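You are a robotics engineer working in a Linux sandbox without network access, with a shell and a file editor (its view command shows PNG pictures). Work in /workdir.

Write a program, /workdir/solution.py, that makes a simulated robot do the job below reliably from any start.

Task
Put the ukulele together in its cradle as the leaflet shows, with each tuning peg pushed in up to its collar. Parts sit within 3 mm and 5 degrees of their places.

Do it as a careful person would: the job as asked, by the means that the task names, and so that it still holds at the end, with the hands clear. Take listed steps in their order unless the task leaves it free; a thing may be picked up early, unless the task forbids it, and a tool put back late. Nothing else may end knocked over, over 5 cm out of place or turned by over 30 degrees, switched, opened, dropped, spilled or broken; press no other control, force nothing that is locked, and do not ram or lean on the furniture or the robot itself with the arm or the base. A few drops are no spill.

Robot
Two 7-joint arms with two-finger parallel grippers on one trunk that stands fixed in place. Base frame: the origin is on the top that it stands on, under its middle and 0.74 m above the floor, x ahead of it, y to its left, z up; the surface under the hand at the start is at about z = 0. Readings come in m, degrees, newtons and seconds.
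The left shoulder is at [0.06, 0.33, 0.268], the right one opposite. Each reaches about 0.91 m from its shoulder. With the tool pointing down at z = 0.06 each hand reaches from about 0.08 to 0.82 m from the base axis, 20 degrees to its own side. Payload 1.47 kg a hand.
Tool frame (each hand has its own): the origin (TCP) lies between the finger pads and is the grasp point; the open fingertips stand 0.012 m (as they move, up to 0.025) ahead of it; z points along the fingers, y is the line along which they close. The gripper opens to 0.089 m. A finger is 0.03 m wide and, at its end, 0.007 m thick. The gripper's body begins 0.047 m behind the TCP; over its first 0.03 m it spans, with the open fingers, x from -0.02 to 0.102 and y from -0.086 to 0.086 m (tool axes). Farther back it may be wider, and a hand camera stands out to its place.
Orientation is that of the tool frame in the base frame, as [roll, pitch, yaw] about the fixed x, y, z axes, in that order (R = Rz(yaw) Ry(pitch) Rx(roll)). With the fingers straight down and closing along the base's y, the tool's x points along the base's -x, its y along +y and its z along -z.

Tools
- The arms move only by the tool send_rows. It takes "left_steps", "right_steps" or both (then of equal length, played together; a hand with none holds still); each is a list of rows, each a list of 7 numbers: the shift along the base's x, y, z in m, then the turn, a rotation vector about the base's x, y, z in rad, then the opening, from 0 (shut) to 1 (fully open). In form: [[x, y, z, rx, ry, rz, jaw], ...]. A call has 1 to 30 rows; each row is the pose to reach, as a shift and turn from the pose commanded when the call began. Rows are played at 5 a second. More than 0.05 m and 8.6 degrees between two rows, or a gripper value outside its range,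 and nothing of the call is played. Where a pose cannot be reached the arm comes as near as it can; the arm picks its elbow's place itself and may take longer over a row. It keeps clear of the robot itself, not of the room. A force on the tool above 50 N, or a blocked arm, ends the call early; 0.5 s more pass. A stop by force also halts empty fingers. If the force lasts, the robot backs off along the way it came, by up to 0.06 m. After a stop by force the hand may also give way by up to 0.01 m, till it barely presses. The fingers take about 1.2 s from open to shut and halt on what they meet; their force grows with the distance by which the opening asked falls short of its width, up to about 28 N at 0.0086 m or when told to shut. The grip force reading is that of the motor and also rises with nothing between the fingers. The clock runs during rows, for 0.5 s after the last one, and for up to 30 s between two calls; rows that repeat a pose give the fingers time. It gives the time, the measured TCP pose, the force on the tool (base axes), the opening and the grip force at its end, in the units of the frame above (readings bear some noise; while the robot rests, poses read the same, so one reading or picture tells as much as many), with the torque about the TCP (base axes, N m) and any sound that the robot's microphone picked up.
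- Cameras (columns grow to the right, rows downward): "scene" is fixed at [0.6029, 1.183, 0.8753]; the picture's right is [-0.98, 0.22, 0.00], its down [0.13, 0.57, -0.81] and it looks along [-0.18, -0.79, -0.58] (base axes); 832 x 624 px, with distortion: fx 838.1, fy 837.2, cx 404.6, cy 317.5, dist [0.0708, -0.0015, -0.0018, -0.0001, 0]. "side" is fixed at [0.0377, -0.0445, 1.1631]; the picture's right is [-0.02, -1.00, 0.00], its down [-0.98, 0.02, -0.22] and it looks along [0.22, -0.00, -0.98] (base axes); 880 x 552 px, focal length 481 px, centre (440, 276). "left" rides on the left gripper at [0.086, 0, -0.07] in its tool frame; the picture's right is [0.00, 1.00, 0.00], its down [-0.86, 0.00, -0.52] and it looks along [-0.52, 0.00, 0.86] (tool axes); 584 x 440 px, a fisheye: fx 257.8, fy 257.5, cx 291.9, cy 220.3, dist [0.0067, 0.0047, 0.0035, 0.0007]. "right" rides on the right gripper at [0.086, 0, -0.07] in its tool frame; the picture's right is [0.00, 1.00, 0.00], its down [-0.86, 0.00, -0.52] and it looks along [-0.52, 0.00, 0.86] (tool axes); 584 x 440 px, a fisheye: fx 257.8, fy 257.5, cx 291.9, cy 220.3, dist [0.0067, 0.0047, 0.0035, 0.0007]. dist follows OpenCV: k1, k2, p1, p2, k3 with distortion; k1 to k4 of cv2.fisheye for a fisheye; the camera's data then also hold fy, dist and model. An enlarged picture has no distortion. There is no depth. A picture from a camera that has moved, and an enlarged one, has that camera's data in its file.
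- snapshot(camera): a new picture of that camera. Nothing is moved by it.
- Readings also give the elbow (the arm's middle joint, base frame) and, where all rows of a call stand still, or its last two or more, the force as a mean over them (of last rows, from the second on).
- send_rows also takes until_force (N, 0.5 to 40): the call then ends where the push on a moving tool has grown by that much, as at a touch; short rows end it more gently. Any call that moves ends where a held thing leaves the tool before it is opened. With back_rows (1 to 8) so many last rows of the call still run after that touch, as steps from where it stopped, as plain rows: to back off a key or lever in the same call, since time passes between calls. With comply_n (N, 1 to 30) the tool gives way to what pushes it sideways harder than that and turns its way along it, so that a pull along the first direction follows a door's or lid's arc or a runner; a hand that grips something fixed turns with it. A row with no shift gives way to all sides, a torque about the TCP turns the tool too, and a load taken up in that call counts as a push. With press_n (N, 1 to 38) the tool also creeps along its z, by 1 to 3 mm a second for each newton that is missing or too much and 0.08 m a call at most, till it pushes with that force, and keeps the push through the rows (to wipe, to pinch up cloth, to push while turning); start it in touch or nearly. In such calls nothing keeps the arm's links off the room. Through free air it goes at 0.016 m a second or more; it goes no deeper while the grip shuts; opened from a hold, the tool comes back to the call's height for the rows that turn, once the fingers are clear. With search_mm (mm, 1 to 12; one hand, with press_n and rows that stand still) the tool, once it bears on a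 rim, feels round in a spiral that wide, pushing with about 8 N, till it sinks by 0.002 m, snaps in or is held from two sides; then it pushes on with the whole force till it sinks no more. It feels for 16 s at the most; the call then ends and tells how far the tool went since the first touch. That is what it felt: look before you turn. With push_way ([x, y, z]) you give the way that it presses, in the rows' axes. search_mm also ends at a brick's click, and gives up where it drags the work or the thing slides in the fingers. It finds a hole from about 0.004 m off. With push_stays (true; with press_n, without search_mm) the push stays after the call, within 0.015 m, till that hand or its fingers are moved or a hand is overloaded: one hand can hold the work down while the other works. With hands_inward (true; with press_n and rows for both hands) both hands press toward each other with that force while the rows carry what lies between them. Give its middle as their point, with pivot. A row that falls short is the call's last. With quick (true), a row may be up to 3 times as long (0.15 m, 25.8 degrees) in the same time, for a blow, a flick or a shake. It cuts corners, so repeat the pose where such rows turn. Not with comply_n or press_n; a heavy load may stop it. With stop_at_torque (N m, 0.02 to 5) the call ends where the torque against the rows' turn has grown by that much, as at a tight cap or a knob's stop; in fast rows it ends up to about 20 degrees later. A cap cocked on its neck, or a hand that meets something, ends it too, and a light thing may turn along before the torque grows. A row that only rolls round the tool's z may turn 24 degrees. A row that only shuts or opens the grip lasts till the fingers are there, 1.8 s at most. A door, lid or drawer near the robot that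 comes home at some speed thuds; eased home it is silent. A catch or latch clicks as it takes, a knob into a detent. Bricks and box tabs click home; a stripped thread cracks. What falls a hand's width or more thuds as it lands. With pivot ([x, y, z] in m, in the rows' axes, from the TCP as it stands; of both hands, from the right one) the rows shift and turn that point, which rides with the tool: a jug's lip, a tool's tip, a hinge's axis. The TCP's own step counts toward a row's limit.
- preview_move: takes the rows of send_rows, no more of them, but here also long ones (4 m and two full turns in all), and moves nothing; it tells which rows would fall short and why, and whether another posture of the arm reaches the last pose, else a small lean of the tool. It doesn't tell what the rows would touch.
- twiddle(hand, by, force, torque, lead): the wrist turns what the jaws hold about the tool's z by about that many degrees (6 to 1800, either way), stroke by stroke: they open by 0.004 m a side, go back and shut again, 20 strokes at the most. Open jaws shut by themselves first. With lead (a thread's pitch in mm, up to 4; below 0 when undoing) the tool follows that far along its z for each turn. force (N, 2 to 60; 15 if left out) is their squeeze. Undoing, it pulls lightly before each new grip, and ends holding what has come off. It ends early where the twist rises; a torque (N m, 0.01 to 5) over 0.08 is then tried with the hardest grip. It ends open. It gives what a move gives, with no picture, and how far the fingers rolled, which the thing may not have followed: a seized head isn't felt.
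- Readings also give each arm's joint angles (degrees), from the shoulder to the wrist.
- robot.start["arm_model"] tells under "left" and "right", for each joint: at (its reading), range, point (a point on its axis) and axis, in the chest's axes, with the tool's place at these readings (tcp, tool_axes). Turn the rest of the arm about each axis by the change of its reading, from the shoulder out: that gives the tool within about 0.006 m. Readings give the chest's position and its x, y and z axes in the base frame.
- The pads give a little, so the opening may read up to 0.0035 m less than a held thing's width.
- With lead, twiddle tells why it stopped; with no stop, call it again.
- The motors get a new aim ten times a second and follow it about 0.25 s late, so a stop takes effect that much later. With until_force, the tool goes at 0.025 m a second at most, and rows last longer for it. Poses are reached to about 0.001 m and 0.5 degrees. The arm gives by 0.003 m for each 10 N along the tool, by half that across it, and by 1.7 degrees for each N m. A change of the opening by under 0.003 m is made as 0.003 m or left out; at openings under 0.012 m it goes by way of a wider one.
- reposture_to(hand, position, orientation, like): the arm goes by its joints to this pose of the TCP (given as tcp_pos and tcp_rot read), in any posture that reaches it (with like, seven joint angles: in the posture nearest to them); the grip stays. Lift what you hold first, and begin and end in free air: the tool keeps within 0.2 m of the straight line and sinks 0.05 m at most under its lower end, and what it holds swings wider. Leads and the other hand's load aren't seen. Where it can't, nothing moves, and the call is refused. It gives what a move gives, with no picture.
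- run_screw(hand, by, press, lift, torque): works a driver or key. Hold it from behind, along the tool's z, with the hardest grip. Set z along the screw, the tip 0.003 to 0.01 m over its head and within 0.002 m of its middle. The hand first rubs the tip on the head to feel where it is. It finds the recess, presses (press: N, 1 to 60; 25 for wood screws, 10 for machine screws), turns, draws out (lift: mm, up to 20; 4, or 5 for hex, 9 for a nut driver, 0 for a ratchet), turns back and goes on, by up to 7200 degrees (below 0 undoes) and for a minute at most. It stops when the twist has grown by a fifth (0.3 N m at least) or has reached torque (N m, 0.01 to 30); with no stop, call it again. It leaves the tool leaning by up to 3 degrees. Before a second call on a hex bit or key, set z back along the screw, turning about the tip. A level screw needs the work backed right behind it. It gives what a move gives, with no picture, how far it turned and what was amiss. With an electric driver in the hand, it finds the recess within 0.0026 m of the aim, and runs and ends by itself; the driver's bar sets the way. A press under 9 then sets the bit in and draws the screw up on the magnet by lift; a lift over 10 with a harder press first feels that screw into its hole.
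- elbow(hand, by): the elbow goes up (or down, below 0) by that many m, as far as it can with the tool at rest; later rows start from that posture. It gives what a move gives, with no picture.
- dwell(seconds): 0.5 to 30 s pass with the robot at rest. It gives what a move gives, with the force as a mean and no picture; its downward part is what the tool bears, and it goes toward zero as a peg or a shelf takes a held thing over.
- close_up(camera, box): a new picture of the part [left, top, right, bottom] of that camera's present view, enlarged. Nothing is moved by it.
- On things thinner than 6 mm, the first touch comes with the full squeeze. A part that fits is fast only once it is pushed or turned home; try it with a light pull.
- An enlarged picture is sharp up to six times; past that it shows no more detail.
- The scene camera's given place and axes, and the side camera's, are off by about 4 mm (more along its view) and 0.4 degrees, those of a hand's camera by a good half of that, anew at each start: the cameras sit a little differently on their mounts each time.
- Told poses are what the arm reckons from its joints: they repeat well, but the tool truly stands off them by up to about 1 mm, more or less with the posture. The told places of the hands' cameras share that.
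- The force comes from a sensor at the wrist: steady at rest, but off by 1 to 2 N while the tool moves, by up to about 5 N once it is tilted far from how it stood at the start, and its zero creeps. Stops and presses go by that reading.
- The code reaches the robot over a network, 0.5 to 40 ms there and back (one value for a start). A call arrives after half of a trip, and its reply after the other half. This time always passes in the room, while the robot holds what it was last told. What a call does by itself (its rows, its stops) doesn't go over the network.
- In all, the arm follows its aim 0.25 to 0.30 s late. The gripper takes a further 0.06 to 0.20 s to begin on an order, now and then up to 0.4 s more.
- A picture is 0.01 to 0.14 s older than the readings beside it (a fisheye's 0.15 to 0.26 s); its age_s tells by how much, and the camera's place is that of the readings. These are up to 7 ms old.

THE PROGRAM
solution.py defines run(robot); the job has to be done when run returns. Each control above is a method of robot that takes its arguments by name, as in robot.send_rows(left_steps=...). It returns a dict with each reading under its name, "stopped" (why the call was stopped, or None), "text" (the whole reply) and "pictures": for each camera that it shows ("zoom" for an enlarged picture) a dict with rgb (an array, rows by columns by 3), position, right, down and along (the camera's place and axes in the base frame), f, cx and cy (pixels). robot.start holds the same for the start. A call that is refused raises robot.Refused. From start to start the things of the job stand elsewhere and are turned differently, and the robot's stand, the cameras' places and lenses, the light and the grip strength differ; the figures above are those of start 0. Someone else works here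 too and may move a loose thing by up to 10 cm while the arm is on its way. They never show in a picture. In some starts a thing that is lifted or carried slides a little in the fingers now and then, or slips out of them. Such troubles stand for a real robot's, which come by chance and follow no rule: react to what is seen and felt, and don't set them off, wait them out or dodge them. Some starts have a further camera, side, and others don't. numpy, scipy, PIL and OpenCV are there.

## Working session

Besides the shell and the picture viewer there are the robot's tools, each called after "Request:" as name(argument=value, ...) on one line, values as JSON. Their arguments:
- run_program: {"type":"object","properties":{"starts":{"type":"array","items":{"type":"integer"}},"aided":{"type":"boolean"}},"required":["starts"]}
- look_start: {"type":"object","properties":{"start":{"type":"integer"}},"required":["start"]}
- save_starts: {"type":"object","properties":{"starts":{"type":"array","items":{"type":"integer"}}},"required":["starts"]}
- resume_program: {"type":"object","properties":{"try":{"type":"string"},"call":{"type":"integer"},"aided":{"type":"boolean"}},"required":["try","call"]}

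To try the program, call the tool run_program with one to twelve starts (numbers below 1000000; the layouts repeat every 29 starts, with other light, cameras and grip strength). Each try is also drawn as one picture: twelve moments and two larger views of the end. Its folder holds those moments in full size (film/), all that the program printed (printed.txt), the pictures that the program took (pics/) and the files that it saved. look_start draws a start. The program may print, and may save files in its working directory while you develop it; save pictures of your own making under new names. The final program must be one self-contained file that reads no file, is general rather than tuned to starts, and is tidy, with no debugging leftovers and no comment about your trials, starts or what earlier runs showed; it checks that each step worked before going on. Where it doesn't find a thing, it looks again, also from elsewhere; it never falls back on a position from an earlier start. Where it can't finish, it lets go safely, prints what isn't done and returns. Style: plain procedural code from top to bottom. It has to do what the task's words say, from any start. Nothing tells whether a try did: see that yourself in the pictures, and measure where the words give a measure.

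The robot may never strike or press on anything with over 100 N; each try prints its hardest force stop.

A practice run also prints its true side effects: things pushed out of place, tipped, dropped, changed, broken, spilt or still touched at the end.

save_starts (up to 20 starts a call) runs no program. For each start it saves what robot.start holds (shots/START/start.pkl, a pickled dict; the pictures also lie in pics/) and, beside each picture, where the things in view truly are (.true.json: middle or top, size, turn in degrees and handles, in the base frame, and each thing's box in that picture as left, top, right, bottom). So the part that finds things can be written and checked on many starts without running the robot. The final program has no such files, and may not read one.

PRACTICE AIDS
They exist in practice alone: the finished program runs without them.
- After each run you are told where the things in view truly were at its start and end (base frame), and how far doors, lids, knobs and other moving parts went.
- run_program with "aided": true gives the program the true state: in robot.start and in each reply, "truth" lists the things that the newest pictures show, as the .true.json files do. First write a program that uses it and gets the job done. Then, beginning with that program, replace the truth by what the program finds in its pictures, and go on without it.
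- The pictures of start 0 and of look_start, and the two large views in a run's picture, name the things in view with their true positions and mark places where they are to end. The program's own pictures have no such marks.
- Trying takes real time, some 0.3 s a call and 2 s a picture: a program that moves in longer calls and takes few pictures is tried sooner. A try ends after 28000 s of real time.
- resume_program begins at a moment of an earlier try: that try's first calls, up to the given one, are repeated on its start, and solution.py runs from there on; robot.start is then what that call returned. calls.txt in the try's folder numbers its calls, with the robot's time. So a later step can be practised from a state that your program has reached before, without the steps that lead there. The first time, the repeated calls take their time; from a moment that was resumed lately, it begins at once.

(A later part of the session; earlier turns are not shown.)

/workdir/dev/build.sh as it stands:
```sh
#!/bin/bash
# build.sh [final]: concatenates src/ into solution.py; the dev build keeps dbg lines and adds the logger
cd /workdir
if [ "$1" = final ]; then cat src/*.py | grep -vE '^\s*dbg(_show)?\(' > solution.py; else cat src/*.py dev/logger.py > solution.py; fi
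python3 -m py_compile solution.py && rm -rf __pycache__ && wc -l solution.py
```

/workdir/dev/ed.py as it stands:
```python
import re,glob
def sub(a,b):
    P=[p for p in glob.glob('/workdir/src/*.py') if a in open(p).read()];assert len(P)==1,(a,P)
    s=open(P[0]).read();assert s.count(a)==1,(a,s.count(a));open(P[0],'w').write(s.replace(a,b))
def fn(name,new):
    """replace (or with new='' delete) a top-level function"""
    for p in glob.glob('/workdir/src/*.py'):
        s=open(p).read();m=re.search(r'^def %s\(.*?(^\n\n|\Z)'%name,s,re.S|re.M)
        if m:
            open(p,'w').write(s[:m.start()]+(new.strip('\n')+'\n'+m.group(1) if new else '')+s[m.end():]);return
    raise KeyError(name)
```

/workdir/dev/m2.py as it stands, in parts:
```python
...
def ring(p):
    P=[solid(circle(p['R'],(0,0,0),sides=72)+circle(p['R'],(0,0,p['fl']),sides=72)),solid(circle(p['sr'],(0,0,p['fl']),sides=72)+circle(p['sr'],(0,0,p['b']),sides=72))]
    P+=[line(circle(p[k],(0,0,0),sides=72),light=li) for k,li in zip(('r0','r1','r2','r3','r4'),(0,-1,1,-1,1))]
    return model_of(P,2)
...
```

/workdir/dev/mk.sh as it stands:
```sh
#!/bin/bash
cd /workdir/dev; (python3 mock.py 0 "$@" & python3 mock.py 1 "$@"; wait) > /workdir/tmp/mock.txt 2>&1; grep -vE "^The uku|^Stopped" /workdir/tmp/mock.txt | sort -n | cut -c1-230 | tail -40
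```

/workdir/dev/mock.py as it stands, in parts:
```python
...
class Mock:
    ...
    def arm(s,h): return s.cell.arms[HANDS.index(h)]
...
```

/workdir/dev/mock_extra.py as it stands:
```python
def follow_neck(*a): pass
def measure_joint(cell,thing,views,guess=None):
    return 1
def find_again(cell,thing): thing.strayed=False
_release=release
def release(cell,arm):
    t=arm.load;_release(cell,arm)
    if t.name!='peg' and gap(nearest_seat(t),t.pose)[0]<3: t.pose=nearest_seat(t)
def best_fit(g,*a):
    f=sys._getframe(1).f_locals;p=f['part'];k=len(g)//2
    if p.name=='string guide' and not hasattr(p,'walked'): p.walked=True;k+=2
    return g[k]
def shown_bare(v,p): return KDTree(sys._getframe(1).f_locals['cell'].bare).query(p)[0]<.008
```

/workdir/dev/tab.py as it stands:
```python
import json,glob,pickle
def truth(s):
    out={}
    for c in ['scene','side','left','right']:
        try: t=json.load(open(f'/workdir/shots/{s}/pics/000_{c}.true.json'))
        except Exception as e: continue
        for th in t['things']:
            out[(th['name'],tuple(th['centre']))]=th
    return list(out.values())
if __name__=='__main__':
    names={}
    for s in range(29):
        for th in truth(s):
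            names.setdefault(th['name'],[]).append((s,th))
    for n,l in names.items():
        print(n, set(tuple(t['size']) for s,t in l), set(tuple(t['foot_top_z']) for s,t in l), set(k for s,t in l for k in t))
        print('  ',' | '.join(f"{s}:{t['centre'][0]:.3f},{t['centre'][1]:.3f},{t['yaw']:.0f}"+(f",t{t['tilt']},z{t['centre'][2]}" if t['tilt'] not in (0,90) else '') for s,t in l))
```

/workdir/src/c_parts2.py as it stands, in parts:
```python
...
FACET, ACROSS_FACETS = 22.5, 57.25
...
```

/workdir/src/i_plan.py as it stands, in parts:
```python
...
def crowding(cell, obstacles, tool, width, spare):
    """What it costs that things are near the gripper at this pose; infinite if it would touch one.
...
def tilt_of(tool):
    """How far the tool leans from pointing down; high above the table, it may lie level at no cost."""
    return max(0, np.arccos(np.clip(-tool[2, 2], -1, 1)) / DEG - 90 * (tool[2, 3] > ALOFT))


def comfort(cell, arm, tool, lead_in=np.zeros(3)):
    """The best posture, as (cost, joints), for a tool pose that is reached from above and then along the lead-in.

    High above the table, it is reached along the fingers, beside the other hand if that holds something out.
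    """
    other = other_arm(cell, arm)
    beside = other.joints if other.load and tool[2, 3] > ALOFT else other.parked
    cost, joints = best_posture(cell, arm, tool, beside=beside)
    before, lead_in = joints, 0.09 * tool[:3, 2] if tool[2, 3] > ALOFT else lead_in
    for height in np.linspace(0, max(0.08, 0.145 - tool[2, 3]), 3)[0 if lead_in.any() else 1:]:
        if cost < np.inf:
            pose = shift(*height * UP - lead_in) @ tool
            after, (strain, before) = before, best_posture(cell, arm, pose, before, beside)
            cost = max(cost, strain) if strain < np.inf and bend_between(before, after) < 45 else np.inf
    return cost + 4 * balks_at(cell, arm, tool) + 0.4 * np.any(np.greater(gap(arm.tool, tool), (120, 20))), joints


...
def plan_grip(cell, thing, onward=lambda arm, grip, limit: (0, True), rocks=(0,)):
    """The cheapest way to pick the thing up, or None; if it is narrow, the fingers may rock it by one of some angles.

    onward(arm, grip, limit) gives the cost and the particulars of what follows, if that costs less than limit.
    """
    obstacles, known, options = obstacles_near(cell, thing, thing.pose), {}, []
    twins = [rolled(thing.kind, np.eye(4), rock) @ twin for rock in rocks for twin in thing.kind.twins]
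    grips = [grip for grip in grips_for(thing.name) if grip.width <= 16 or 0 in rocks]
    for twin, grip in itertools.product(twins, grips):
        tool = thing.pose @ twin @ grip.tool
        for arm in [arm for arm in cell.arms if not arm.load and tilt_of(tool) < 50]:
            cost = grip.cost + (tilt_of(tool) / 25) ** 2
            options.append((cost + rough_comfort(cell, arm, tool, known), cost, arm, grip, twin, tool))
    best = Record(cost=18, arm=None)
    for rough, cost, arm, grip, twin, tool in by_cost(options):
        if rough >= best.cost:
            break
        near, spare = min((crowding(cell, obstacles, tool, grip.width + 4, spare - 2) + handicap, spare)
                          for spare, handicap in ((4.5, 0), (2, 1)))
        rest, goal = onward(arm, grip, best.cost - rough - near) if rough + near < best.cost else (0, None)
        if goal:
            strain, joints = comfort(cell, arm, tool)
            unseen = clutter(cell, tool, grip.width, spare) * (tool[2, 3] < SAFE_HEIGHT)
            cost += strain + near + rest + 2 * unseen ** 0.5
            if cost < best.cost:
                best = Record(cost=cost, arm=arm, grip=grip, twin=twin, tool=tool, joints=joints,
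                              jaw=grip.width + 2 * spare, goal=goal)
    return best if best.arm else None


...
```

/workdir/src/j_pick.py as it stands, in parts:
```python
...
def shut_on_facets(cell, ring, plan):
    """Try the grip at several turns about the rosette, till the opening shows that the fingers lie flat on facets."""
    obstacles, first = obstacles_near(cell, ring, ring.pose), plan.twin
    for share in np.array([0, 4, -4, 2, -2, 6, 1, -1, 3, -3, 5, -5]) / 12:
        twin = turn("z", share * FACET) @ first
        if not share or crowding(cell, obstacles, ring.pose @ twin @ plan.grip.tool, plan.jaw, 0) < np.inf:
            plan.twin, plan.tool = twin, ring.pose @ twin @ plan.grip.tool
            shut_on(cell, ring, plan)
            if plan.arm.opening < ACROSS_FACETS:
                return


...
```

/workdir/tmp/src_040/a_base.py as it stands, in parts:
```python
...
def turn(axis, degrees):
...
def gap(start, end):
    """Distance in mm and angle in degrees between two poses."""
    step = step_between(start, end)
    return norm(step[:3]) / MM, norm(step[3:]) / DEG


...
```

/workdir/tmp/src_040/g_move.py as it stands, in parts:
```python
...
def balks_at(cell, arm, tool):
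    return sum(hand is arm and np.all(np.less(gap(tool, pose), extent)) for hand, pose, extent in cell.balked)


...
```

```bash
tail -32 /tmp/bash_jobs.1000/7889ebb687b9/stdout | cut -c1-200
```

```text
[126] RESULT neck -0.23 [0.32 0.27 -0.21 0.04 -0.13 -0.17]
[132] real 210.13 cpu 45.57 MB 549
0 106s 759 bra:r2 bri:r*d5 nec:l2 sou:l9 ros:l5 bri:r3 sad:r5 str:l6 fre:r3 peg:l4 peg:r9 /l9 peg:r9 peg:r*d8 peg:r4
1 125s 853 bra:l6 ros:l*d3 nec:l2 sou:l5 ros:l2 bri:r3 sad:r*t4 sad:l*d10 sad:r4 str:l8 fre:r4 peg:r*d8 peg:l9 /r9 peg:l*d7 peg:l9 /r8 peg:r10 /l5 peg:r*d7 peg:r4
2 115s 787 bra:r4 ros:r*d4 sad:r*d6 nec:l2 sou:l5 ros:r1 bri:l4 sad:r4 str:r5 fre:r3 peg:l2 peg:l*d4 peg:l4 /r7 peg:r9 peg:r*d11 peg:r4
3 34s 306 bra:r2 nec:l2 sou:l3 ros:l5 <the left arm cannot rise @ bring_to_seat/step_aside/travel/fly/rise/balk> <the left arm cannot reach @ stand_clear/set_down/travel/balk> ros:l8 <the left arm can
4 90s 726 bra:r3 ros:l*d5 nec:l2 sou:l3 ros:l2 bri:r4 sad:l9 str:l4 fre:r3 peg:l2 peg:r9 /l9 peg:r6 peg:r9 /l5
5 86s 749 bra:l6 ros:l*d4 nec:l2 sou:l3 ros:l2 bri:r2 sad:r4 str:l6 fre:r3 peg:l2 peg:l*d4 peg:l4 /r7 peg:r6 peg:r7
6 122s 849 bra:l4 nec:l2 sou:l*d6 sou:l2 ros:r1 bri:r8 sad:r5 str:l3 fre:r4 peg:l*d7 peg:l9 /r9 peg:r*d8 peg:l9 /r8 peg:r*d6 peg:l5 /r6 peg:l*d8 peg:r5
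7 70s 755 bra:l4 nec:l2 sou:l4 ros:r1 bri:r3 sad:r8 str:l4 fre:r3 peg:l2 peg:l*d4 peg:l4 /r7 peg:r6 peg:r*d8 peg:r4
8 87s 849 bra:l3 bri:l*d5 str:l*d5 nec:l2 sou:l5 ros:l2 bri:l4 sad:l6 str:l4 fre:l3 peg:l*d8 peg:l9 /r9 peg:r*d8 peg:l9 /r8 peg:l*d7 peg:l5 /r6 peg:l*d8 peg:r5
9 78s 751 bra:l3 str:r*d5 nec:l2 sou:l4 ros:r1 bri:r2 sad:r4 str:l4 fre:r3 peg:l2 peg:r9 /l9 peg:r9 peg:r*d11 peg:r4
10 83s 728 bra:l7 nec:r3 sou:l4 ros:r1 bri:l4 sad:l6 str:r4 fre:l4 peg:l4 peg:l3 peg:l4 peg:l*d5 peg:r4
11 96s 747 bra:l5 ros:l*d4 nec:l2 sou:l4 ros:l2 bri:l6 sad:r5 str:l4 fre:r3 peg:l2 peg:l*d4 peg:l4 /r7 peg:r6 peg:r9 /l5
12 65s 742 bra:r3 nec:l2 sou:l*d7 sou:l2 ros:r1 bri:r4 sad:r4 str:r4 fre:r3 peg:l2 peg:l*d4 peg:l4 /r7 peg:r6 peg:r9 /l5
13 79s 744 bra:l4 ros:r*d4 nec:l2 sou:l4 ros:r1 bri:l5 sad:r5 str:l4 fre:r3 peg:l2 peg:r9 /l9 peg:r9 peg:r*d6 peg:r4
14 68s 734 bra:r4 nec:l2 sou:l4 ros:l3 bri:r5 sad:r3 str:l4 fre:r3 peg:l2 peg:l*d5 peg:l5 peg:r9 peg:r*d7 peg:r4
15 84s 789 bra:l4 str:l*d5 nec:l2 sou:l3 <the left arm did not arrive: mock: falls short @ pick_up/inspect/move/balk> ros:l*d9 ros:l3 bri:r3 sad:r4 str:l4 fre:r3 peg:l2 peg:l*d4 peg:l4 /r7 peg:r9 peg:
16 100s 792 bra:l14 ros:l*d4 str:r*d6 nec:l2 sou:l*d6 sou:l2 ros:l2 bri:l5 sad:r4 str:r5 fre:r3 peg:l2 peg:r9 /l9 peg:r9 peg:r*d5 peg:r4
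17 65s 756 bra:l3 nec:l2 sou:l3 ros:r1 bri:l5 sad:r5 str:l6 fre:l3 peg:r*d6 peg:l6 /r8 peg:r10 /l6 peg:r9 /l5 peg:r*d6 peg:r4
18 158s 834 bra:l3 bri:l*d4 nec:l2 sou:l3 ros:l8 <the left arm did not arrive: mock: falls short @ pick_up/grasp/close_on/shut_on_facets/shut_on/move/balk> ros:r8 bri:l4 sad:r5 str:l4 fre:r3 peg:l2 pe
19 77s 745 bra:l3 nec:l2 sou:l3 ros:r3 bri:r5 sad:r6 str:l5 fre:r3 peg:l2 peg:l*d5 peg:l4 /r7 peg:r*d5 peg:r4 peg:r9
20 117s 831 bra:l4 sad:l*d5 nec:l3 sou:l4 ros:r1 bri:r2 sad:r4 <the left arm has no clear way @ pick_up/inspect/step_aside/travel/fly/route/balk> str:l8 fre:r4 peg:r*d8 peg:l9 /r9 peg:r*d8 peg:l9 /r8 
21 125s 752 bra:r4 ros:r*d4 str:l*d3 nec:l2 sou:l3 ros:r1 bri:r9 sad:r4 str:l3 fre:r3 peg:l2 peg:r9 /l9 peg:l4 peg:r9 /l5
22 98s 872 bra:l4 bri:l*d4 sad:r*d7 nec:l2 sou:l4 ros:r3 bri:l4 sad:r4 str:l*d12 str:l4 fre:r4 peg:l*d6 peg:l9 /r9 peg:l*d8 peg:l9 /r8 peg:r*d8 peg:r4 peg:r*d9 peg:r4
23 90s 771 bra:l3 nec:l2 sou:l3 ros:r1 bri:l5 sad:r5 str:l5 fre:r3 peg:l4 peg:r9 /l9 peg:r9 peg:l*d8 peg:l5 /r8 <the right arm has no clear way @ start_peg/stand_against/travel/fly/route/balk> peg:r6
24 92s 776 bra:l6 bri:l*d5 nec:l2 sou:l3 ros:r1 bri:l4 sad:r5 str:l4 fre:l3 peg:r*d6 peg:l6 /r8 peg:r10 /l6 peg:r9 /l5 peg:r*d14 peg:r4
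25 194s 1267 bra:r3 bri:l*d5 nec:l2 sou:l4 ros:r1 bri:l4 sad:r4 str:l4 fre:r4 peg:l*d7 peg:l9 /r9 peg:r*d8 peg:l10 /r8 peg:l*d7 peg:l5 /r6 peg:r*d6 <there is no grip on the peg @ pick_up/miss> peg:r*d
26 88s 782 bra:r7 sad:r*d6 nec:l2 sou:l3 ros:l6 bri:l4 sad:r3 str:l4 fre:l3 peg:r9 /l6 peg:r10 /l6 peg:r*d8 peg:r3 peg:l*d10 peg:r6
27 109s 822 bra:l5 ros:l*d4 nec:l2 sou:l4 ros:l2 bri:r3 sad:r*d9 sad:r*t3 sad:l*d9 sad:r3 str:l5 fre:r3 peg:l4 peg:r9 /l9 peg:r9 peg:l*d8 peg:l5
28 69s 741 bra:r3 nec:l2 sou:l3 ros:r2 bri:l4 sad:r4 str:r7 fre:r3 peg:l2 peg:l*d4 peg:l4 /r7 peg:r6 peg:r*d8 peg:r4
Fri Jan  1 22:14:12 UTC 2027
```

```bash
cd /workdir/dev; grep -E "^(3|25|18|15) |Stopped|could not" ../tmp/mock.txt | cut -c1-600; python3 mock.py 0 3 -v 2>&1 | grep -n -A30 "plan rosette" | cut -c1-220 | head -60
```

```text
Stopped, because the left arm cannot reach. Not fitted: rosette, bridge, saddle, string guide, fretboard, peg, peg, peg, peg.
3 34s 306 bra:r2 nec:l2 sou:l3 ros:l5 <the left arm cannot rise @ bring_to_seat/step_aside/travel/fly/rise/balk> <the left arm cannot reach @ stand_clear/set_down/travel/balk> ros:l8 <the left arm cannot rise @ bring_to_seat/step_aside/travel/fly/rise/balk> <the left arm cannot reach @ stand_clear/set_down/travel/balk>
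15 84s 789 bra:l4 str:l*d5 nec:l2 sou:l3 <the left arm did not arrive: mock: falls short @ pick_up/inspect/move/balk> ros:l*d9 ros:l3 bri:r3 sad:r4 str:l4 fre:r3 peg:l2 peg:l*d4 peg:l4 /r7 peg:r9 peg:r*d6 peg:r4
18 158s 834 bra:l3 bri:l*d4 nec:l2 sou:l3 ros:l8 <the left arm did not arrive: mock: falls short @ pick_up/grasp/close_on/shut_on_facets/shut_on/move/balk> ros:r8 bri:l4 sad:r5 str:l4 fre:r3 peg:l2 peg:l*d4 peg:l4 /r7 peg:r6 peg:l*d10 peg:l5 /r8 <the right arm has no clear way @ start_peg/stand_against/travel/fly/route/balk> peg:l6 /r9 /r5 <the right arm has no clear way @ stand_clear/park/fly/route/balk>
Stopped, because there is no grip on the peg. Not fitted: peg.
25 194s 1267 bra:r3 bri:l*d5 nec:l2 sou:l4 ros:r1 bri:l4 sad:r4 str:l4 fre:r4 peg:l*d7 peg:l9 /r9 peg:r*d8 peg:l10 /r8 peg:l*d7 peg:l5 /r6 peg:r*d6 <there is no grip on the peg @ pick_up/miss> peg:r*d6 <there is no grip on the peg @ pick_up/miss> peg:r*d6 <there is no grip on the peg @ pick_up/miss> peg:r*d6 <there is no grip on the peg @ pick_up/miss> peg:r*d6 <there is no grip on the peg @ pick_up/miss> peg:
29:plan rosette left True 5.23 0.6 57.8 66.8 [5.02, 0.0, 15.74][180.0, -15.0, 180.0] [70.0, 64.0, 11.0, 55.0, 5.0, 54.0, -64.0]
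30:plan rosette left True 4.83 0.6 57.8 66.8 [5.02, 0.0, 15.74][180.0, -15.0, 180.0] [70.0, 64.0, 11.0, 55.0, 5.0, 54.0, -64.0]
31-grasped 57.8 57.8 [0.0, 0.0, 0.0]
32-grasped 57.8 57.8 [0.0, 0.0, 0.0]
33-grasped 57.8 57.8 [0.0, 0.0, 0.0]
34-grasped 57.8 57.8 [0.0, 0.0, 0.0]
35-grasped 57.8 57.8 [0.0, 0.0, 0.0]
36-grasped 57.8 57.8 [0.0, 0.0, 0.0]
37-grasped 57.8 57.8 [0.0, 0.0, 0.0]
38-grasped 57.8 57.8 [0.0, 0.0, 0.0]
39-held 1 [-0.0, 0.0, -0.0, 0.0, -0.0, -0.0]
40-TROUBLE the left arm cannot rise @ install/bring_to_seat/step_aside/travel/fly/rise/balk
41-TROUBLE the left arm cannot reach @ stand_clear/set_down/travel/balk
42-TROUBLE the left arm cannot reach @ stand_clear/set_down/travel/balk
43-TROUBLE the left arm cannot reach @ stand_clear/set_down/travel/balk
44-TROUBLE the left arm cannot reach @ stand_clear/set_down/travel/balk
45-TROUBLE the left arm cannot reach @ stand_clear/set_down/travel/balk
46-ways [0.36, 0.4, 0.4, 0.38, 0.39, 0.5, 0.61, 0.78, 0.92, 0.79, 0.48, 0.4, 0.32, 0.27, 0.17, 0.11, 0.09, 0.12, 0.16, 0.17, 0.19, 0.26, 0.29, 0.35]
47-drag rosette left 4.85 [3.23, -39.87, 0.0] [214.86, -392.0, 40.28][180.0, 25.0, 34.63]
48-dragged [0.0, 0.0, 0.0] [214.86, -392.0, 29.28][180.0, 25.0, 34.63]
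49:plan rosette left True 7.8 1.25 57.8 66.8 [0.93, -0.0, 18.62][180.0, 30.0, -0.0] [57.0, 67.0, 29.0, 58.0, 4.0, 51.0, 100.0]
50:plan rosette left True 7.8 1.25 57.8 66.8 [0.93, -0.0, 18.62][180.0, 30.0, -0.0] [57.0, 67.0, 29.0, 58.0, 4.0, 51.0, 100.0]
51-grasped 57.8 57.8 [0.0, 0.0, 0.0]
52-grasped 57.8 57.8 [0.0, 0.0, 0.0]
53-grasped 57.8 57.8 [0.0, 0.0, 0.0]
54-grasped 57.8 57.8 [0.0, 0.0, 0.0]
55-grasped 57.8 57.8 [0.0, 0.0, 0.0]
56-grasped 57.8 57.8 [0.0, 0.0, 0.0]
57-grasped 57.8 57.8 [0.0, 0.0, 0.0]
58-grasped 57.8 57.8 [0.0, 0.0, 0.0]
59-grasped 57.8 57.8 [0.0, 0.0, 0.0]
60-grasped 57.8 57.8 [0.0, 0.0, 0.0]
61-grasped 57.8 57.8 [0.0, 0.0, 0.0]
62-grasped 57.8 57.8 [0.0, 0.0, 0.0]
63-held 1 [-0.0, -0.0, -0.0, 0.0, 0.0, 0.0]
64-TROUBLE the left arm cannot rise @ install/bring_to_seat/step_aside/travel/fly/rise/balk
65-TROUBLE the left arm cannot reach @ stand_clear/set_down/travel/balk
66-TROUBLE the left arm cannot reach @ stand_clear/set_down/travel/balk
67-TROUBLE the left arm cannot reach @ stand_clear/set_down/travel/balk
68-TROUBLE the left arm cannot reach @ stand_clear/set_down/travel/balk
69-TROUBLE the left arm cannot reach @ stand_clear/set_down/travel/balk
70-Stopped, because the left arm cannot reach. Not fitted: rosette, bridge, saddle, string guide, fretboard, peg, peg, peg, peg.
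71-3 33s 306 bra:r2 nec:l2 sou:l3 ros:l5 <the left arm cannot rise @ bring_to_seat/step_aside/travel/fly/rise/balk> <the left arm cannot reach @ stand_clear/set_down/travel/balk> ros:l8 <the left arm cannot rise @ bring_
```

```bash
cd /workdir/dev; cat > e1.py <<'E'
from ed import *
sub('''        twin = turn("z", share * FACET) @ first
        if not share or crowding(cell, obstacles, ring.pose @ twin @ plan.grip.tool, plan.jaw, 0) < np.inf:
            plan.twin, plan.tool = twin, ring.pose @ twin @ plan.grip.tool
''','''        twin = turn("z", share * FACET) @ first
        tool = ring.pose @ twin @ plan.grip.tool
        if not share or crowding(cell, obstacles, tool, plan.jaw, 0) + comfort(cell, plan.arm, tool)[0] < np.inf:
            plan.twin, plan.tool = twin, tool
''')
E
python3 e1.py; (python3 mock.py 0 3 2>&1 | cut -c1-300 & python3 mock.py 0 25 -v 2>&1 | grep "plan peg\|TROUBLE\|drag" | tail -n +14 | cut -c1-220 | head -30; wait)
```

```text
The ukulele is assembled.
3 79s 744 bra:r2 nec:l2 sou:l3 ros:l5 bri:r4 sad:l6 str:l4 fre:r3 peg:r*d5 peg:l3 peg:r9 /l6 peg:r*d9 peg:r4 peg:r*d8 peg:r4
plan peg right detour 5.91 2.06 54.5 63.5 [-0.8, 2.0, 18.85][-180.0, 0.0, -90.0] [-14.0, -7.0, -4.0, 165.0, -1.0, 22.0, 76.0]
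plan peg right detour 5.88 2.11 54.5 63.5 [-0.8, 3.0, 18.85][180.0, 0.0, 90.0] [-15.0, -7.0, -3.0, 165.0, -1.0, 22.0, -104.0]
plan peg right detour 5.91 2.06 54.5 63.5 [-0.8, 2.0, 18.85][-180.0, 0.0, -90.0] [-14.0, -7.0, -4.0, 165.0, -1.0, 22.0, 76.0]
plan peg right detour 5.88 2.11 54.5 63.5 [-0.8, 3.0, 18.85][180.0, 0.0, 90.0] [-15.0, -7.0, -3.0, 165.0, -1.0, 22.0, -104.0]
plan peg right detour 5.91 2.06 54.5 63.5 [-0.8, 2.0, 18.85][-180.0, 0.0, -90.0] [-14.0, -7.0, -4.0, 165.0, -1.0, 22.0, 76.0]
plan peg right detour 5.88 2.11 54.5 63.5 [-0.8, 3.0, 18.85][180.0, 0.0, 90.0] [-15.0, -7.0, -3.0, 165.0, -1.0, 22.0, -104.0]
plan peg right detour 5.91 2.06 54.5 63.5 [-0.8, 2.0, 18.85][-180.0, 0.0, -90.0] [-14.0, -7.0, -4.0, 165.0, -1.0, 22.0, 76.0]
TROUBLE there is no grip on the peg @ install/fetch/pick_up/miss
plan peg right detour 6.28 2.11 54.5 63.5 [-0.8, 3.0, 18.85][180.0, 0.0, 90.0] [-15.0, -7.0, -3.0, 165.0, -1.0, 22.0, -104.0]
plan peg right detour 5.91 2.06 54.5 63.5 [-0.8, 2.0, 18.85][-180.0, 0.0, -90.0] [-14.0, -7.0, -4.0, 165.0, -1.0, 22.0, 76.0]
plan peg right detour 5.88 2.11 54.5 63.5 [-0.8, 3.0, 18.85][180.0, 0.0, 90.0] [-15.0, -7.0, -3.0, 165.0, -1.0, 22.0, -104.0]
plan peg right detour 5.91 2.06 54.5 63.5 [-0.8, 2.0, 18.85][-180.0, 0.0, -90.0] [-14.0, -7.0, -4.0, 165.0, -1.0, 22.0, 76.0]
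plan peg right detour 5.88 2.11 54.5 63.5 [-0.8, 3.0, 18.85][180.0, 0.0, 90.0] [-15.0, -7.0, -3.0, 165.0, -1.0, 22.0, -104.0]
plan peg right detour 5.91 2.06 54.5 63.5 [-0.8, 2.0, 18.85][-180.0, 0.0, -90.0] [-14.0, -7.0, -4.0, 165.0, -1.0, 22.0, 76.0]
plan peg right detour 5.88 2.11 54.5 63.5 [-0.8, 3.0, 18.85][180.0, 0.0, 90.0] [-15.0, -7.0, -3.0, 165.0, -1.0, 22.0, -104.0]
plan peg right detour 5.91 2.06 54.5 63.5 [-0.8, 2.0, 18.85][-180.0, 0.0, -90.0] [-14.0, -7.0, -4.0, 165.0, -1.0, 22.0, 76.0]
TROUBLE there is no grip on the peg @ install/fetch/pick_up/miss
plan peg right detour 6.28 2.11 54.5 63.5 [-0.8, 3.0, 18.85][180.0, 0.0, 90.0] [-15.0, -7.0, -3.0, 165.0, -1.0, 22.0, -104.0]
plan peg right detour 5.91 2.06 54.5 63.5 [-0.8, 2.0, 18.85][-180.0, 0.0, -90.0] [-14.0, -7.0, -4.0, 165.0, -1.0, 22.0, 76.0]
plan peg right detour 5.88 2.11 54.5 63.5 [-0.8, 3.0, 18.85][180.0, 0.0, 90.0] [-15.0, -7.0, -3.0, 165.0, -1.0, 22.0, -104.0]
plan peg right detour 5.91 2.06 54.5 63.5 [-0.8, 2.0, 18.85][-180.0, 0.0, -90.0] [-14.0, -7.0, -4.0, 165.0, -1.0, 22.0, 76.0]
plan peg right detour 5.88 2.11 54.5 63.5 [-0.8, 3.0, 18.85][180.0, 0.0, 90.0] [-15.0, -7.0, -3.0, 165.0, -1.0, 22.0, -104.0]
plan peg right detour 5.91 2.06 54.5 63.5 [-0.8, 2.0, 18.85][-180.0, 0.0, -90.0] [-14.0, -7.0, -4.0, 165.0, -1.0, 22.0, 76.0]
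plan peg right detour 5.88 2.11 54.5 63.5 [-0.8, 3.0, 18.85][180.0, 0.0, 90.0] [-15.0, -7.0, -3.0, 165.0, -1.0, 22.0, -104.0]
plan peg right detour 5.91 2.06 54.5 63.5 [-0.8, 2.0, 18.85][-180.0, 0.0, -90.0] [-14.0, -7.0, -4.0, 165.0, -1.0, 22.0, 76.0]
TROUBLE there is no grip on the peg @ install/fetch/pick_up/miss
plan peg right detour 6.28 2.11 54.5 63.5 [-0.8, 3.0, 18.85][180.0, 0.0, 90.0] [-15.0, -7.0, -3.0, 165.0, -1.0, 22.0, -104.0]
plan peg right detour 5.91 2.06 54.5 63.5 [-0.8, 2.0, 18.85][-180.0, 0.0, -90.0] [-14.0, -7.0, -4.0, 165.0, -1.0, 22.0, 76.0]
plan peg right detour 5.88 2.11 54.5 63.5 [-0.8, 3.0, 18.85][180.0, 0.0, 90.0] [-15.0, -7.0, -3.0, 165.0, -1.0, 22.0, -104.0]
plan peg right detour 5.91 2.06 54.5 63.5 [-0.8, 2.0, 18.85][-180.0, 0.0, -90.0] [-14.0, -7.0, -4.0, 165.0, -1.0, 22.0, 76.0]
```

```bash
cd /workdir/dev; cat > e1.py <<'E'
from ed import *
sub('''    return cost + 4 * balks_at(cell, arm, tool) + 0.4 * np.any(np.greater(gap(arm.tool, tool), (120, 20))), joints
''','''    return cost + 4 * balks_at(cell, arm, tool), joints
''')
sub('''            cost = grip.cost + (tilt_of(tool) / 25) ** 2
''','''            cost = grip.cost + (tilt_of(tool) / 25) ** 2 + 0.5 * np.any(np.greater(gap(arm.tool, tool), (120, 20)))
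''')
E
python3 e1.py; grep -n "def gap" -A6 ../src/a_base.py; time ./mk.sh 25 1 6 8 | cut -c1-260
```

```text
78:def gap(start, end):
79-    """Distance in mm and angle in degrees between two poses."""
80-    step = step_between(start, end)
81-    return norm(step[:3]) / MM, norm(step[3:]) / DEG
82-
83-
84-def by_cost(options):
1 95s 871 bra:l5 ros:l*d2 nec:l2 sou:l5 ros:l2 bri:r3 sad:r*t4 sad:l*d9 sad:r4 str:l8 fre:r3 peg:r*d7 peg:l9 /r9 peg:l*d6 peg:l8 /r8 peg:r*d6 peg:l5 /r6 peg:r*d6 peg:r4
6 107s 849 bra:l3 nec:l2 sou:l*d5 sou:l2 ros:r0 bri:r8 sad:r5 str:l3 fre:r3 peg:l*d7 peg:l9 /r9 peg:r*d7 peg:l9 /r8 peg:r*d6 peg:l5 /r6 peg:l*d7 peg:r5
8 96s 856 bra:l3 bri:r*d4 str:l*d4 nec:l2 sou:l5 ros:l2 bri:r2 sad:l6 str:l3 fre:l3 peg:l*d7 peg:l9 /r9 peg:r*d7 peg:l9 /r8 peg:l*d6 peg:l4 /r6 peg:l*d7 peg:r5
25 74s 827 bra:r3 bri:l*d4 nec:l2 sou:l4 ros:r0 bri:l4 sad:r4 str:l3 fre:r3 peg:l*d7 peg:l8 /r9 peg:r*d7 peg:l10 /r8 peg:l*d6 peg:l4 /r6 peg:r*d5 peg:r4
real	3m12.837s
user	6m10.978s
sys	0m1.230s
```

```bash
cd /workdir/dev; ./mk.sh 0 2 3 4 5 7 9 10 11 12 13 14 15 16 17 18 19 20 21 22 23 24 26 27 28 > /dev/null; grep -c "^The uku" ../tmp/mock.txt; grep -E "<|Stopped|could not|Trace" ../tmp/mock.txt | cut -c1-420
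```

```text
Still running in the background as job /tmp/bash_jobs.1000/9571157424ad (pid 7954).
```

```bash
cat /tmp/bash_jobs.1000/9571157424ad/stdout; cd /workdir/dev; awk '{print $1,$3}' ../tmp/mock.txt | grep -v The | sort -n | tr '\n' ';'
```

```text
25
0 95s 811 bra:r1 bri:r*d4 nec:l2 sou:l8 ros:l4 bri:r2 sad:r5 str:l5 fre:r3 peg:l4 peg:r*d5 peg:l5 /r7 peg:r9 peg:l*d7 peg:l4 /r8 <the right arm has no clear way @ start_peg/stand_against/travel/fly/route/balk> peg:r6
15 83s 786 bra:l3 str:l*d4 nec:l2 sou:l3 <the left arm did not arrive: mock: falls short @ pick_up/inspect/move/balk> ros:l*d8 ros:l3 bri:r2 sad:r4 str:l3 fre:r3 peg:l2 peg:l*d4 peg:l4 /r7 peg:r9 peg:r*d5 peg:r3
18 121s 836 bra:l3 bri:l*d3 nec:l2 sou:l3 ros:l7 bri:l3 sad:r5 str:l3 fre:r3 peg:l2 peg:l*d4 peg:l4 /r7 peg:r5 peg:l*d9 peg:l4 /r8 <the right arm has no clear way @ start_peg/stand_against/travel/fly/route/balk> peg:l6 /r9 <the right arm has no clear way @ start_peg/stand_against/travel/fly/route/balk> peg:l*d3 peg:r6
20 97s 826 bra:l3 sad:l*d4 nec:l3 sou:l4 ros:r1 bri:r2 sad:r4 <the left arm has no clear way @ pick_up/inspect/step_aside/travel/fly/route/balk> str:l7 fre:r3 peg:r*d7 peg:l9 /r9 peg:r*d7 peg:l9 /r8 peg:r*d6 peg:r4 peg:r*d5 peg:r4
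23 90s 793 bra:l3 nec:l2 sou:l2 ros:r0 bri:l4 sad:r5 str:l5 fre:r3 peg:l4 peg:r*d5 peg:l5 /r7 peg:r9 peg:l*d7 peg:l4 /r8 <the right arm has no clear way @ start_peg/stand_against/travel/fly/route/balk> peg:r6
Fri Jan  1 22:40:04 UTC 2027
0 811;2 790;3 744;4 759;5 744;7 752;9 770;10 728;11 747;12 739;13 768;14 733;15 786;16 813;17 777;18 836;19 765;20 826;21 771;22 872;23 793;24 797;26 768;27 821;28 735;
```

```bash
cd /workdir/dev; ./build.sh; rm -rf ../tmp/src_042; cp -r ../src ../tmp/src_042; python3 unused.py; awk 'length>120 && !/dbg/' ../src/*.py
```

```text
2603 solution.py
unused local plan_grip limit
```

Request:
run_program(starts=[358,351,353,344,348,366,342,368])

```text
start 358: the program ran to its end; ended at 1896 s after 1197 calls; force stops 0; side effects: none; picture: runs/042_start358/film.png
truly, at the start (base frame, m): spruce brace middle [0.171, -0.418, 0.008], turned 156.0 degrees; ukulele neck middle [0.383, 0.059, 0.021], turned 178.0 degrees; spruce soundboard middle [0.284, 0.544, 0.02], turned 144.0 degrees; rosette ring middle [0.568, -0.309, 0.006], turned 136.0 degrees; ukulele bridge middle [0.113, -0.167, 0.005], turned -146.0 degrees; fretboard middle [0.48, 0.259, 0.017], turned -90.0 degrees; white saddle middle [0.263, -0.128, 0.008], turned -131.0 degrees; black string guide middle [0.179, 0.215, 0.008], turned -124.0 degrees; tuning peg middle [0.322, -0.295, 0.011], turned -82.0 degrees; tuning peg middle [0.394, -0.282, 0.02], turned -90.0 degrees; tuning peg middle [0.314, -0.338, 0.02], turned -90.0 degrees; tuning peg middle [0.394, -0.338, 0.02], turned -90.0 degrees; leaflet middle [0.653, 0.075, 0.133], turned -90.0 degrees; ukulele body middle [0.32, 0.23, 0.034], turned -90.0 degrees
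truly, at the end (base frame, m): spruce brace middle [0.32, 0.251, 0.052], turned 90.0 degrees; ukulele neck middle [0.322, -0.027, 0.044], turned -90.0 degrees; spruce soundboard middle [0.32, 0.231, 0.062], turned -90.0 degrees; rosette ring middle [0.32, 0.186, 0.061], turned -116.0 degrees; ukulele bridge middle [0.32, 0.283, 0.068], turned -89.0 degrees; fretboard middle [0.321, 0.039, 0.066], turned -90.0 degrees; white saddle middle [0.32, 0.283, 0.074], turned -89.0 degrees; black string guide middle [0.321, -0.066, 0.065], turned -89.0 degrees; tuning peg middle [0.351, -0.152, 0.048], turned 90.0 degrees; tuning peg middle [0.294, -0.152, 0.048], turned -90.0 degrees; tuning peg middle [0.293, -0.107, 0.048], turned -90.0 degrees; tuning peg middle [0.351, -0.106, 0.048], turned 91.0 degrees
The ukulele is assembled.

start 351: the program ran to its end; ended at 1887 s after 1242 calls; force stops 0; side effects: none; picture: runs/042_start351/film.png
truly, at the start (base frame, m): spruce brace middle [0.526, -0.372, 0.008], turned -175.0 degrees; ukulele neck middle [0.475, -0.097, 0.03], turned -90.0 degrees; spruce soundboard middle [0.376, 0.513, 0.018], turned 171.0 degrees; rosette ring middle [0.194, -0.392, 0.006], turned -91.0 degrees; ukulele bridge middle [0.1, 0.121, 0.005], turned 122.0 degrees; fretboard middle [0.48, 0.209, 0.017], turned -90.0 degrees; white saddle middle [0.086, -0.185, 0.008], turned 26.0 degrees; black string guide middle [0.378, -0.171, 0.008], turned -15.0 degrees; tuning peg middle [0.32, -0.345, 0.012], turned -89.0 degrees; tuning peg middle [0.393, -0.345, 0.014], turned -87.0 degrees; tuning peg middle [0.314, -0.388, 0.02], turned -90.0 degrees; tuning peg middle [0.394, -0.388, 0.02], turned -90.0 degrees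; leaflet middle [0.634, 0.075, 0.133], turned -88.0 degrees; ukulele body middle [0.32, 0.18, 0.034], turned -90.0 degrees
truly, at the end (base frame, m): spruce brace middle [0.32, 0.201, 0.052], turned 90.0 degrees; ukulele neck middle [0.32, -0.076, 0.044], turned -90.0 degrees; spruce soundboard middle [0.319, 0.181, 0.062], turned -90.0 degrees; rosette ring middle [0.32, 0.136, 0.061], turned -163.0 degrees; ukulele bridge middle [0.32, 0.233, 0.068], turned -90.0 degrees; fretboard middle [0.32, -0.01, 0.066], turned -90.0 degrees; white saddle middle [0.32, 0.233, 0.074], turned -90.0 degrees; black string guide middle [0.32, -0.115, 0.065], turned -90.0 degrees; tuning peg middle [0.349, -0.201, 0.048], turned 90.0 degrees; tuning peg middle [0.349, -0.156, 0.048], turned 90.0 degrees; tuning peg middle [0.291, -0.201, 0.048], turned -90.0 degrees; tuning peg middle [0.291, -0.156, 0.048], turned -90.0 degrees
The ukulele is assembled.

start 353: the program ran to its end; ended at 2205 s after 1443 calls; force stops 0; side effects: none; picture: runs/042_start353/film.png
truly, at the start (base frame, m): spruce brace middle [0.173, -0.293, 0.008], turned -6.0 degrees; ukulele neck middle [0.479, -0.209, 0.025], turned -90.0 degrees; spruce soundboard middle [0.405, 0.465, 0.022], turned 160.0 degrees; rosette ring middle [0.303, -0.218, 0.006], turned 175.0 degrees; ukulele bridge middle [0.464, 0.034, 0.005], turned -69.0 degrees; fretboard middle [0.48, 0.209, 0.017], turned -90.0 degrees; white saddle middle [0.113, 0.107, 0.008], turned -42.0 degrees; black string guide middle [0.143, 0.051, 0.008], turned -64.0 degrees; tuning peg middle [0.314, -0.332, 0.02], turned -90.0 degrees; tuning peg middle [0.394, -0.332, 0.02], turned -90.0 degrees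; tuning peg middle [0.322, -0.387, 0.02], turned -94.0 degrees; tuning peg middle [0.394, -0.388, 0.02], turned -90.0 degrees; leaflet middle [0.646, -0.024, 0.133], turned -88.0 degrees; ukulele body middle [0.32, 0.18, 0.034], turned -90.0 degrees
truly, at the end (base frame, m): spruce brace middle [0.321, 0.2, 0.052], turned -90.0 degrees; ukulele neck middle [0.319, -0.077, 0.044], turned -90.0 degrees; spruce soundboard middle [0.321, 0.181, 0.062], turned -90.0 degrees; rosette ring middle [0.321, 0.136, 0.061], turned 131.0 degrees; ukulele bridge middle [0.321, 0.233, 0.068], turned -90.0 degrees; fretboard middle [0.32, -0.011, 0.066], turned -90.0 degrees; white saddle middle [0.322, 0.233, 0.074], turned -90.0 degrees; black string guide middle [0.319, -0.116, 0.065], turned 90.0 degrees; tuning peg middle [0.29, -0.157, 0.048], turned -91.0 degrees; tuning peg middle [0.29, -0.202, 0.048], turned -90.0 degrees; tuning peg middle [0.347, -0.202, 0.048], turned 90.0 degrees; tuning peg middle [0.348, -0.157, 0.048], turned 91.0 degrees
The ukulele is assembled.

start 344: the program ran to its end; ended at 2134 s after 1410 calls; force stops 0; side effects: none; picture: runs/042_start344/film.png
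truly, at the start (base frame, m): spruce brace middle [0.414, -0.528, 0.008], turned -134.0 degrees; ukulele neck middle [0.425, -0.147, 0.03], turned -90.0 degrees; spruce soundboard middle [0.346, 0.427, 0.02], turned -18.0 degrees; rosette ring middle [0.533, -0.333, 0.006], turned 13.0 degrees; ukulele bridge middle [0.24, -0.228, 0.005], turned 45.0 degrees; fretboard middle [0.428, 0.155, 0.017], turned -92.0 degrees; white saddle middle [0.358, -0.092, 0.008], turned -151.0 degrees; black string guide middle [0.359, -0.164, 0.008], turned -148.0 degrees; tuning peg middle [0.264, -0.382, 0.02], turned -90.0 degrees; tuning peg middle [0.341, -0.382, 0.02], turned -91.0 degrees; tuning peg middle [0.264, -0.438, 0.02], turned -90.0 degrees; tuning peg middle [0.34, -0.422, 0.011], turned -93.0 degrees; leaflet middle [0.571, 0.009, 0.133], turned -90.0 degrees; ukulele body middle [0.27, 0.13, 0.034], turned -90.0 degrees
truly, at the end (base frame, m): spruce brace middle [0.27, 0.151, 0.052], turned 90.0 degrees; ukulele neck middle [0.271, -0.127, 0.044], turned -90.0 degrees; spruce soundboard middle [0.27, 0.131, 0.062], turned -90.0 degrees; rosette ring middle [0.27, 0.086, 0.061], turned -50.0 degrees; ukulele bridge middle [0.27, 0.183, 0.068], turned -90.0 degrees; fretboard middle [0.271, -0.061, 0.066], turned -90.0 degrees; white saddle middle [0.269, 0.183, 0.074], turned 90.0 degrees; black string guide middle [0.272, -0.166, 0.065], turned 90.0 degrees; tuning peg middle [0.3, -0.207, 0.048], turned 90.0 degrees; tuning peg middle [0.243, -0.207, 0.048], turned -90.0 degrees; tuning peg middle [0.243, -0.252, 0.048], turned -90.0 degrees; tuning peg middle [0.3, -0.251, 0.048], turned 90.0 degrees
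The ukulele is assembled.

start 348: the program ran to its end; ended at 6438 s after 3838 calls; force stops 0; side effects: none; picture: runs/042_start348/film.png
truly, at the start (base frame, m): spruce brace middle [0.685, -0.192, 0.008], turned -144.0 degrees; ukulele neck middle [0.475, -0.097, 0.03], turned -90.0 degrees; spruce soundboard middle [0.273, 0.451, 0.022], turned 96.0 degrees; rosette ring middle [0.187, -0.296, 0.006], turned 147.0 degrees; ukulele bridge middle [0.288, -0.179, 0.005], turned -45.0 degrees; fretboard middle [0.48, 0.209, 0.017], turned -90.0 degrees; white saddle middle [0.095, 0.086, 0.008], turned -119.0 degrees; black string guide middle [0.126, -0.068, 0.008], turned 131.0 degrees; tuning peg middle [0.317, -0.348, 0.011], turned -85.0 degrees; tuning peg middle [0.394, -0.332, 0.02], turned -90.0 degrees; tuning peg middle [0.314, -0.389, 0.02], turned -87.0 degrees; tuning peg middle [0.394, -0.388, 0.02], turned -90.0 degrees; leaflet middle [0.617, 0.118, 0.133], turned -90.0 degrees; ukulele body middle [0.32, 0.18, 0.034], turned -90.0 degrees
truly, at the end (base frame, m): spruce brace middle [0.321, 0.198, 0.051], turned -90.0 degrees; ukulele neck middle [0.32, -0.08, 0.044], turned -90.0 degrees; spruce soundboard middle [0.325, 0.177, 0.066], turned -95.0 degrees; rosette ring middle [0.321, 0.132, 0.064], turned -100.0 degrees; ukulele bridge middle [0.329, 0.229, 0.071], turned 86.0 degrees; fretboard middle [0.306, 0.001, 0.07], turned -83.0 degrees; white saddle middle [0.328, 0.229, 0.077], turned 86.0 degrees; black string guide middle [0.32, -0.12, 0.065], turned 90.0 degrees; tuning peg middle [0.349, -0.205, 0.048], turned 91.0 degrees; tuning peg middle [0.291, -0.205, 0.048], turned -91.0 degrees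; tuning peg middle [0.349, -0.16, 0.048], turned 90.0 degrees; tuning peg middle [0.291, -0.16, 0.048], turned -90.0 degrees
solution.py:1947: UserWarning: Gimbal lock detected. Setting third angle to zero since it is not possible to uniquely determine all angles.
  plan = choose_grip(cell, thing, seating, aside)
Stopped, because the fretboard does not go in. Not fitted: fretboard, peg.

start 366: the program ran to its end; ended at 1918 s after 1234 calls; force stops 0; side effects: none; picture: runs/042_start366/film.png
truly, at the start (base frame, m): spruce brace middle [0.194, -0.199, 0.008], turned 158.0 degrees; ukulele neck middle [0.437, -0.107, 0.028], turned -70.0 degrees; spruce soundboard middle [0.409, 0.462, 0.022], turned -94.0 degrees; rosette ring middle [0.192, -0.453, 0.006], turned 146.0 degrees; ukulele bridge middle [0.332, -0.22, 0.005], turned -172.0 degrees; fretboard middle [0.48, 0.209, 0.017], turned -90.0 degrees; white saddle middle [0.146, 0.156, 0.008], turned -105.0 degrees; black string guide middle [0.181, -0.066, 0.008], turned -29.0 degrees; tuning peg middle [0.314, -0.332, 0.02], turned -90.0 degrees; tuning peg middle [0.394, -0.332, 0.02], turned -90.0 degrees; tuning peg middle [0.315, -0.374, 0.014], turned -85.0 degrees; tuning peg middle [0.394, -0.388, 0.02], turned -90.0 degrees; ukulele body middle [0.32, 0.18, 0.034], turned -90.0 degrees; leaflet middle [0.667, 0.084, 0.133], turned -90.0 degrees
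truly, at the end (base frame, m): spruce brace middle [0.32, 0.201, 0.052], turned 90.0 degrees; ukulele neck middle [0.321, -0.076, 0.044], turned -90.0 degrees; spruce soundboard middle [0.32, 0.181, 0.062], turned -90.0 degrees; rosette ring middle [0.32, 0.136, 0.061], turned 42.0 degrees; ukulele bridge middle [0.32, 0.233, 0.068], turned 90.0 degrees; fretboard middle [0.32, -0.01, 0.066], turned -89.0 degrees; white saddle middle [0.32, 0.233, 0.074], turned -90.0 degrees; black string guide middle [0.322, -0.115, 0.065], turned -90.0 degrees; tuning peg middle [0.293, -0.156, 0.048], turned -90.0 degrees; tuning peg middle [0.35, -0.155, 0.048], turned 91.0 degrees; tuning peg middle [0.351, -0.2, 0.048], turned 91.0 degrees; tuning peg middle [0.293, -0.2, 0.048], turned -89.0 degrees
The ukulele is assembled.

start 342: the program ran to its end; ended at 1885 s after 1223 calls; force stops 0; side effects: none; picture: runs/042_start342/film.png
truly, at the start (base frame, m): spruce brace middle [0.347, -0.181, 0.008], turned -84.0 degrees; ukulele neck middle [0.475, -0.097, 0.03], turned -90.0 degrees; spruce soundboard middle [0.352, 0.514, 0.019], turned -143.0 degrees; rosette ring middle [0.625, -0.287, 0.006], turned -7.0 degrees; ukulele bridge middle [0.273, -0.274, 0.005], turned 101.0 degrees; fretboard middle [0.48, 0.209, 0.017], turned -90.0 degrees; white saddle middle [0.378, -0.276, 0.008], turned 65.0 degrees; black string guide middle [0.249, -0.362, 0.008], turned 70.0 degrees; tuning peg middle [0.315, -0.35, 0.011], turned -91.0 degrees; tuning peg middle [0.394, -0.332, 0.02], turned -90.0 degrees; tuning peg middle [0.311, -0.388, 0.02], turned -92.0 degrees; tuning peg middle [0.391, -0.388, 0.02], turned -91.0 degrees; leaflet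 middle [0.63, 0.044, 0.133], turned -94.0 degrees; ukulele body middle [0.32, 0.18, 0.034], turned -90.0 degrees
truly, at the end (base frame, m): spruce brace middle [0.32, 0.201, 0.052], turned -90.0 degrees; ukulele neck middle [0.318, -0.076, 0.044], turned -90.0 degrees; spruce soundboard middle [0.319, 0.181, 0.062], turned -91.0 degrees; rosette ring middle [0.319, 0.136, 0.061], turned -161.0 degrees; ukulele bridge middle [0.32, 0.233, 0.068], turned -90.0 degrees; fretboard middle [0.318, -0.01, 0.066], turned -90.0 degrees; white saddle middle [0.32, 0.233, 0.074], turned 91.0 degrees; black string guide middle [0.319, -0.116, 0.065], turned -90.0 degrees; tuning peg middle [0.346, -0.202, 0.048], turned 90.0 degrees; tuning peg middle [0.289, -0.156, 0.048], turned -90.0 degrees; tuning peg middle [0.346, -0.156, 0.048], turned 90.0 degrees; tuning peg middle [0.288, -0.201, 0.048], turned -91.0 degrees
The ukulele is assembled.

start 368: the program ran to its end; ended at 2661 s after 1672 calls; force stops 0; side effects: none; picture: runs/042_start368/film.png
truly, at the start (base frame, m): spruce brace middle [0.295, -0.19, 0.008], turned 71.0 degrees; ukulele neck middle [0.245, -0.036, 0.019], turned 175.0 degrees; spruce soundboard middle [0.37, 0.416, 0.022], turned 28.0 degrees; rosette ring middle [0.49, -0.372, 0.006], turned 100.0 degrees; ukulele bridge middle [0.451, -0.042, 0.005], turned -124.0 degrees; fretboard middle [0.43, 0.159, 0.017], turned -90.0 degrees; white saddle middle [0.3, -0.293, 0.008], turned -3.0 degrees; black string guide middle [0.011, -0.088, 0.008], turned 118.0 degrees; tuning peg middle [0.264, -0.382, 0.02], turned -90.0 degrees; tuning peg middle [0.347, -0.402, 0.011], turned -90.0 degrees; tuning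 peg middle [0.264, -0.438, 0.02], turned -90.0 degrees; tuning peg middle [0.344, -0.438, 0.02], turned -90.0 degrees; leaflet middle [0.613, -0.002, 0.133], turned -90.0 degrees; ukulele body middle [0.27, 0.13, 0.034], turned -90.0 degrees
truly, at the end (base frame, m): spruce brace middle [0.27, 0.152, 0.052], turned -90.0 degrees; ukulele neck middle [0.27, -0.125, 0.044], turned -90.0 degrees; spruce soundboard middle [0.27, 0.132, 0.062], turned -90.0 degrees; rosette ring middle [0.27, 0.086, 0.061], turned -142.0 degrees; ukulele bridge middle [0.27, 0.184, 0.068], turned 90.0 degrees; fretboard middle [0.27, -0.059, 0.066], turned -90.0 degrees; white saddle middle [0.269, 0.184, 0.074], turned -90.0 degrees; black string guide middle [0.27, -0.164, 0.065], turned -90.0 degrees; tuning peg middle [0.298, -0.205, 0.048], turned 90.0 degrees; tuning peg middle [0.298, -0.25, 0.048], turned 90.0 degrees; tuning peg middle [0.241, -0.25, 0.048], turned -90.0 degrees; tuning peg middle [0.241, -0.205, 0.048], turned -90.0 degrees
The ukulele is assembled.
```

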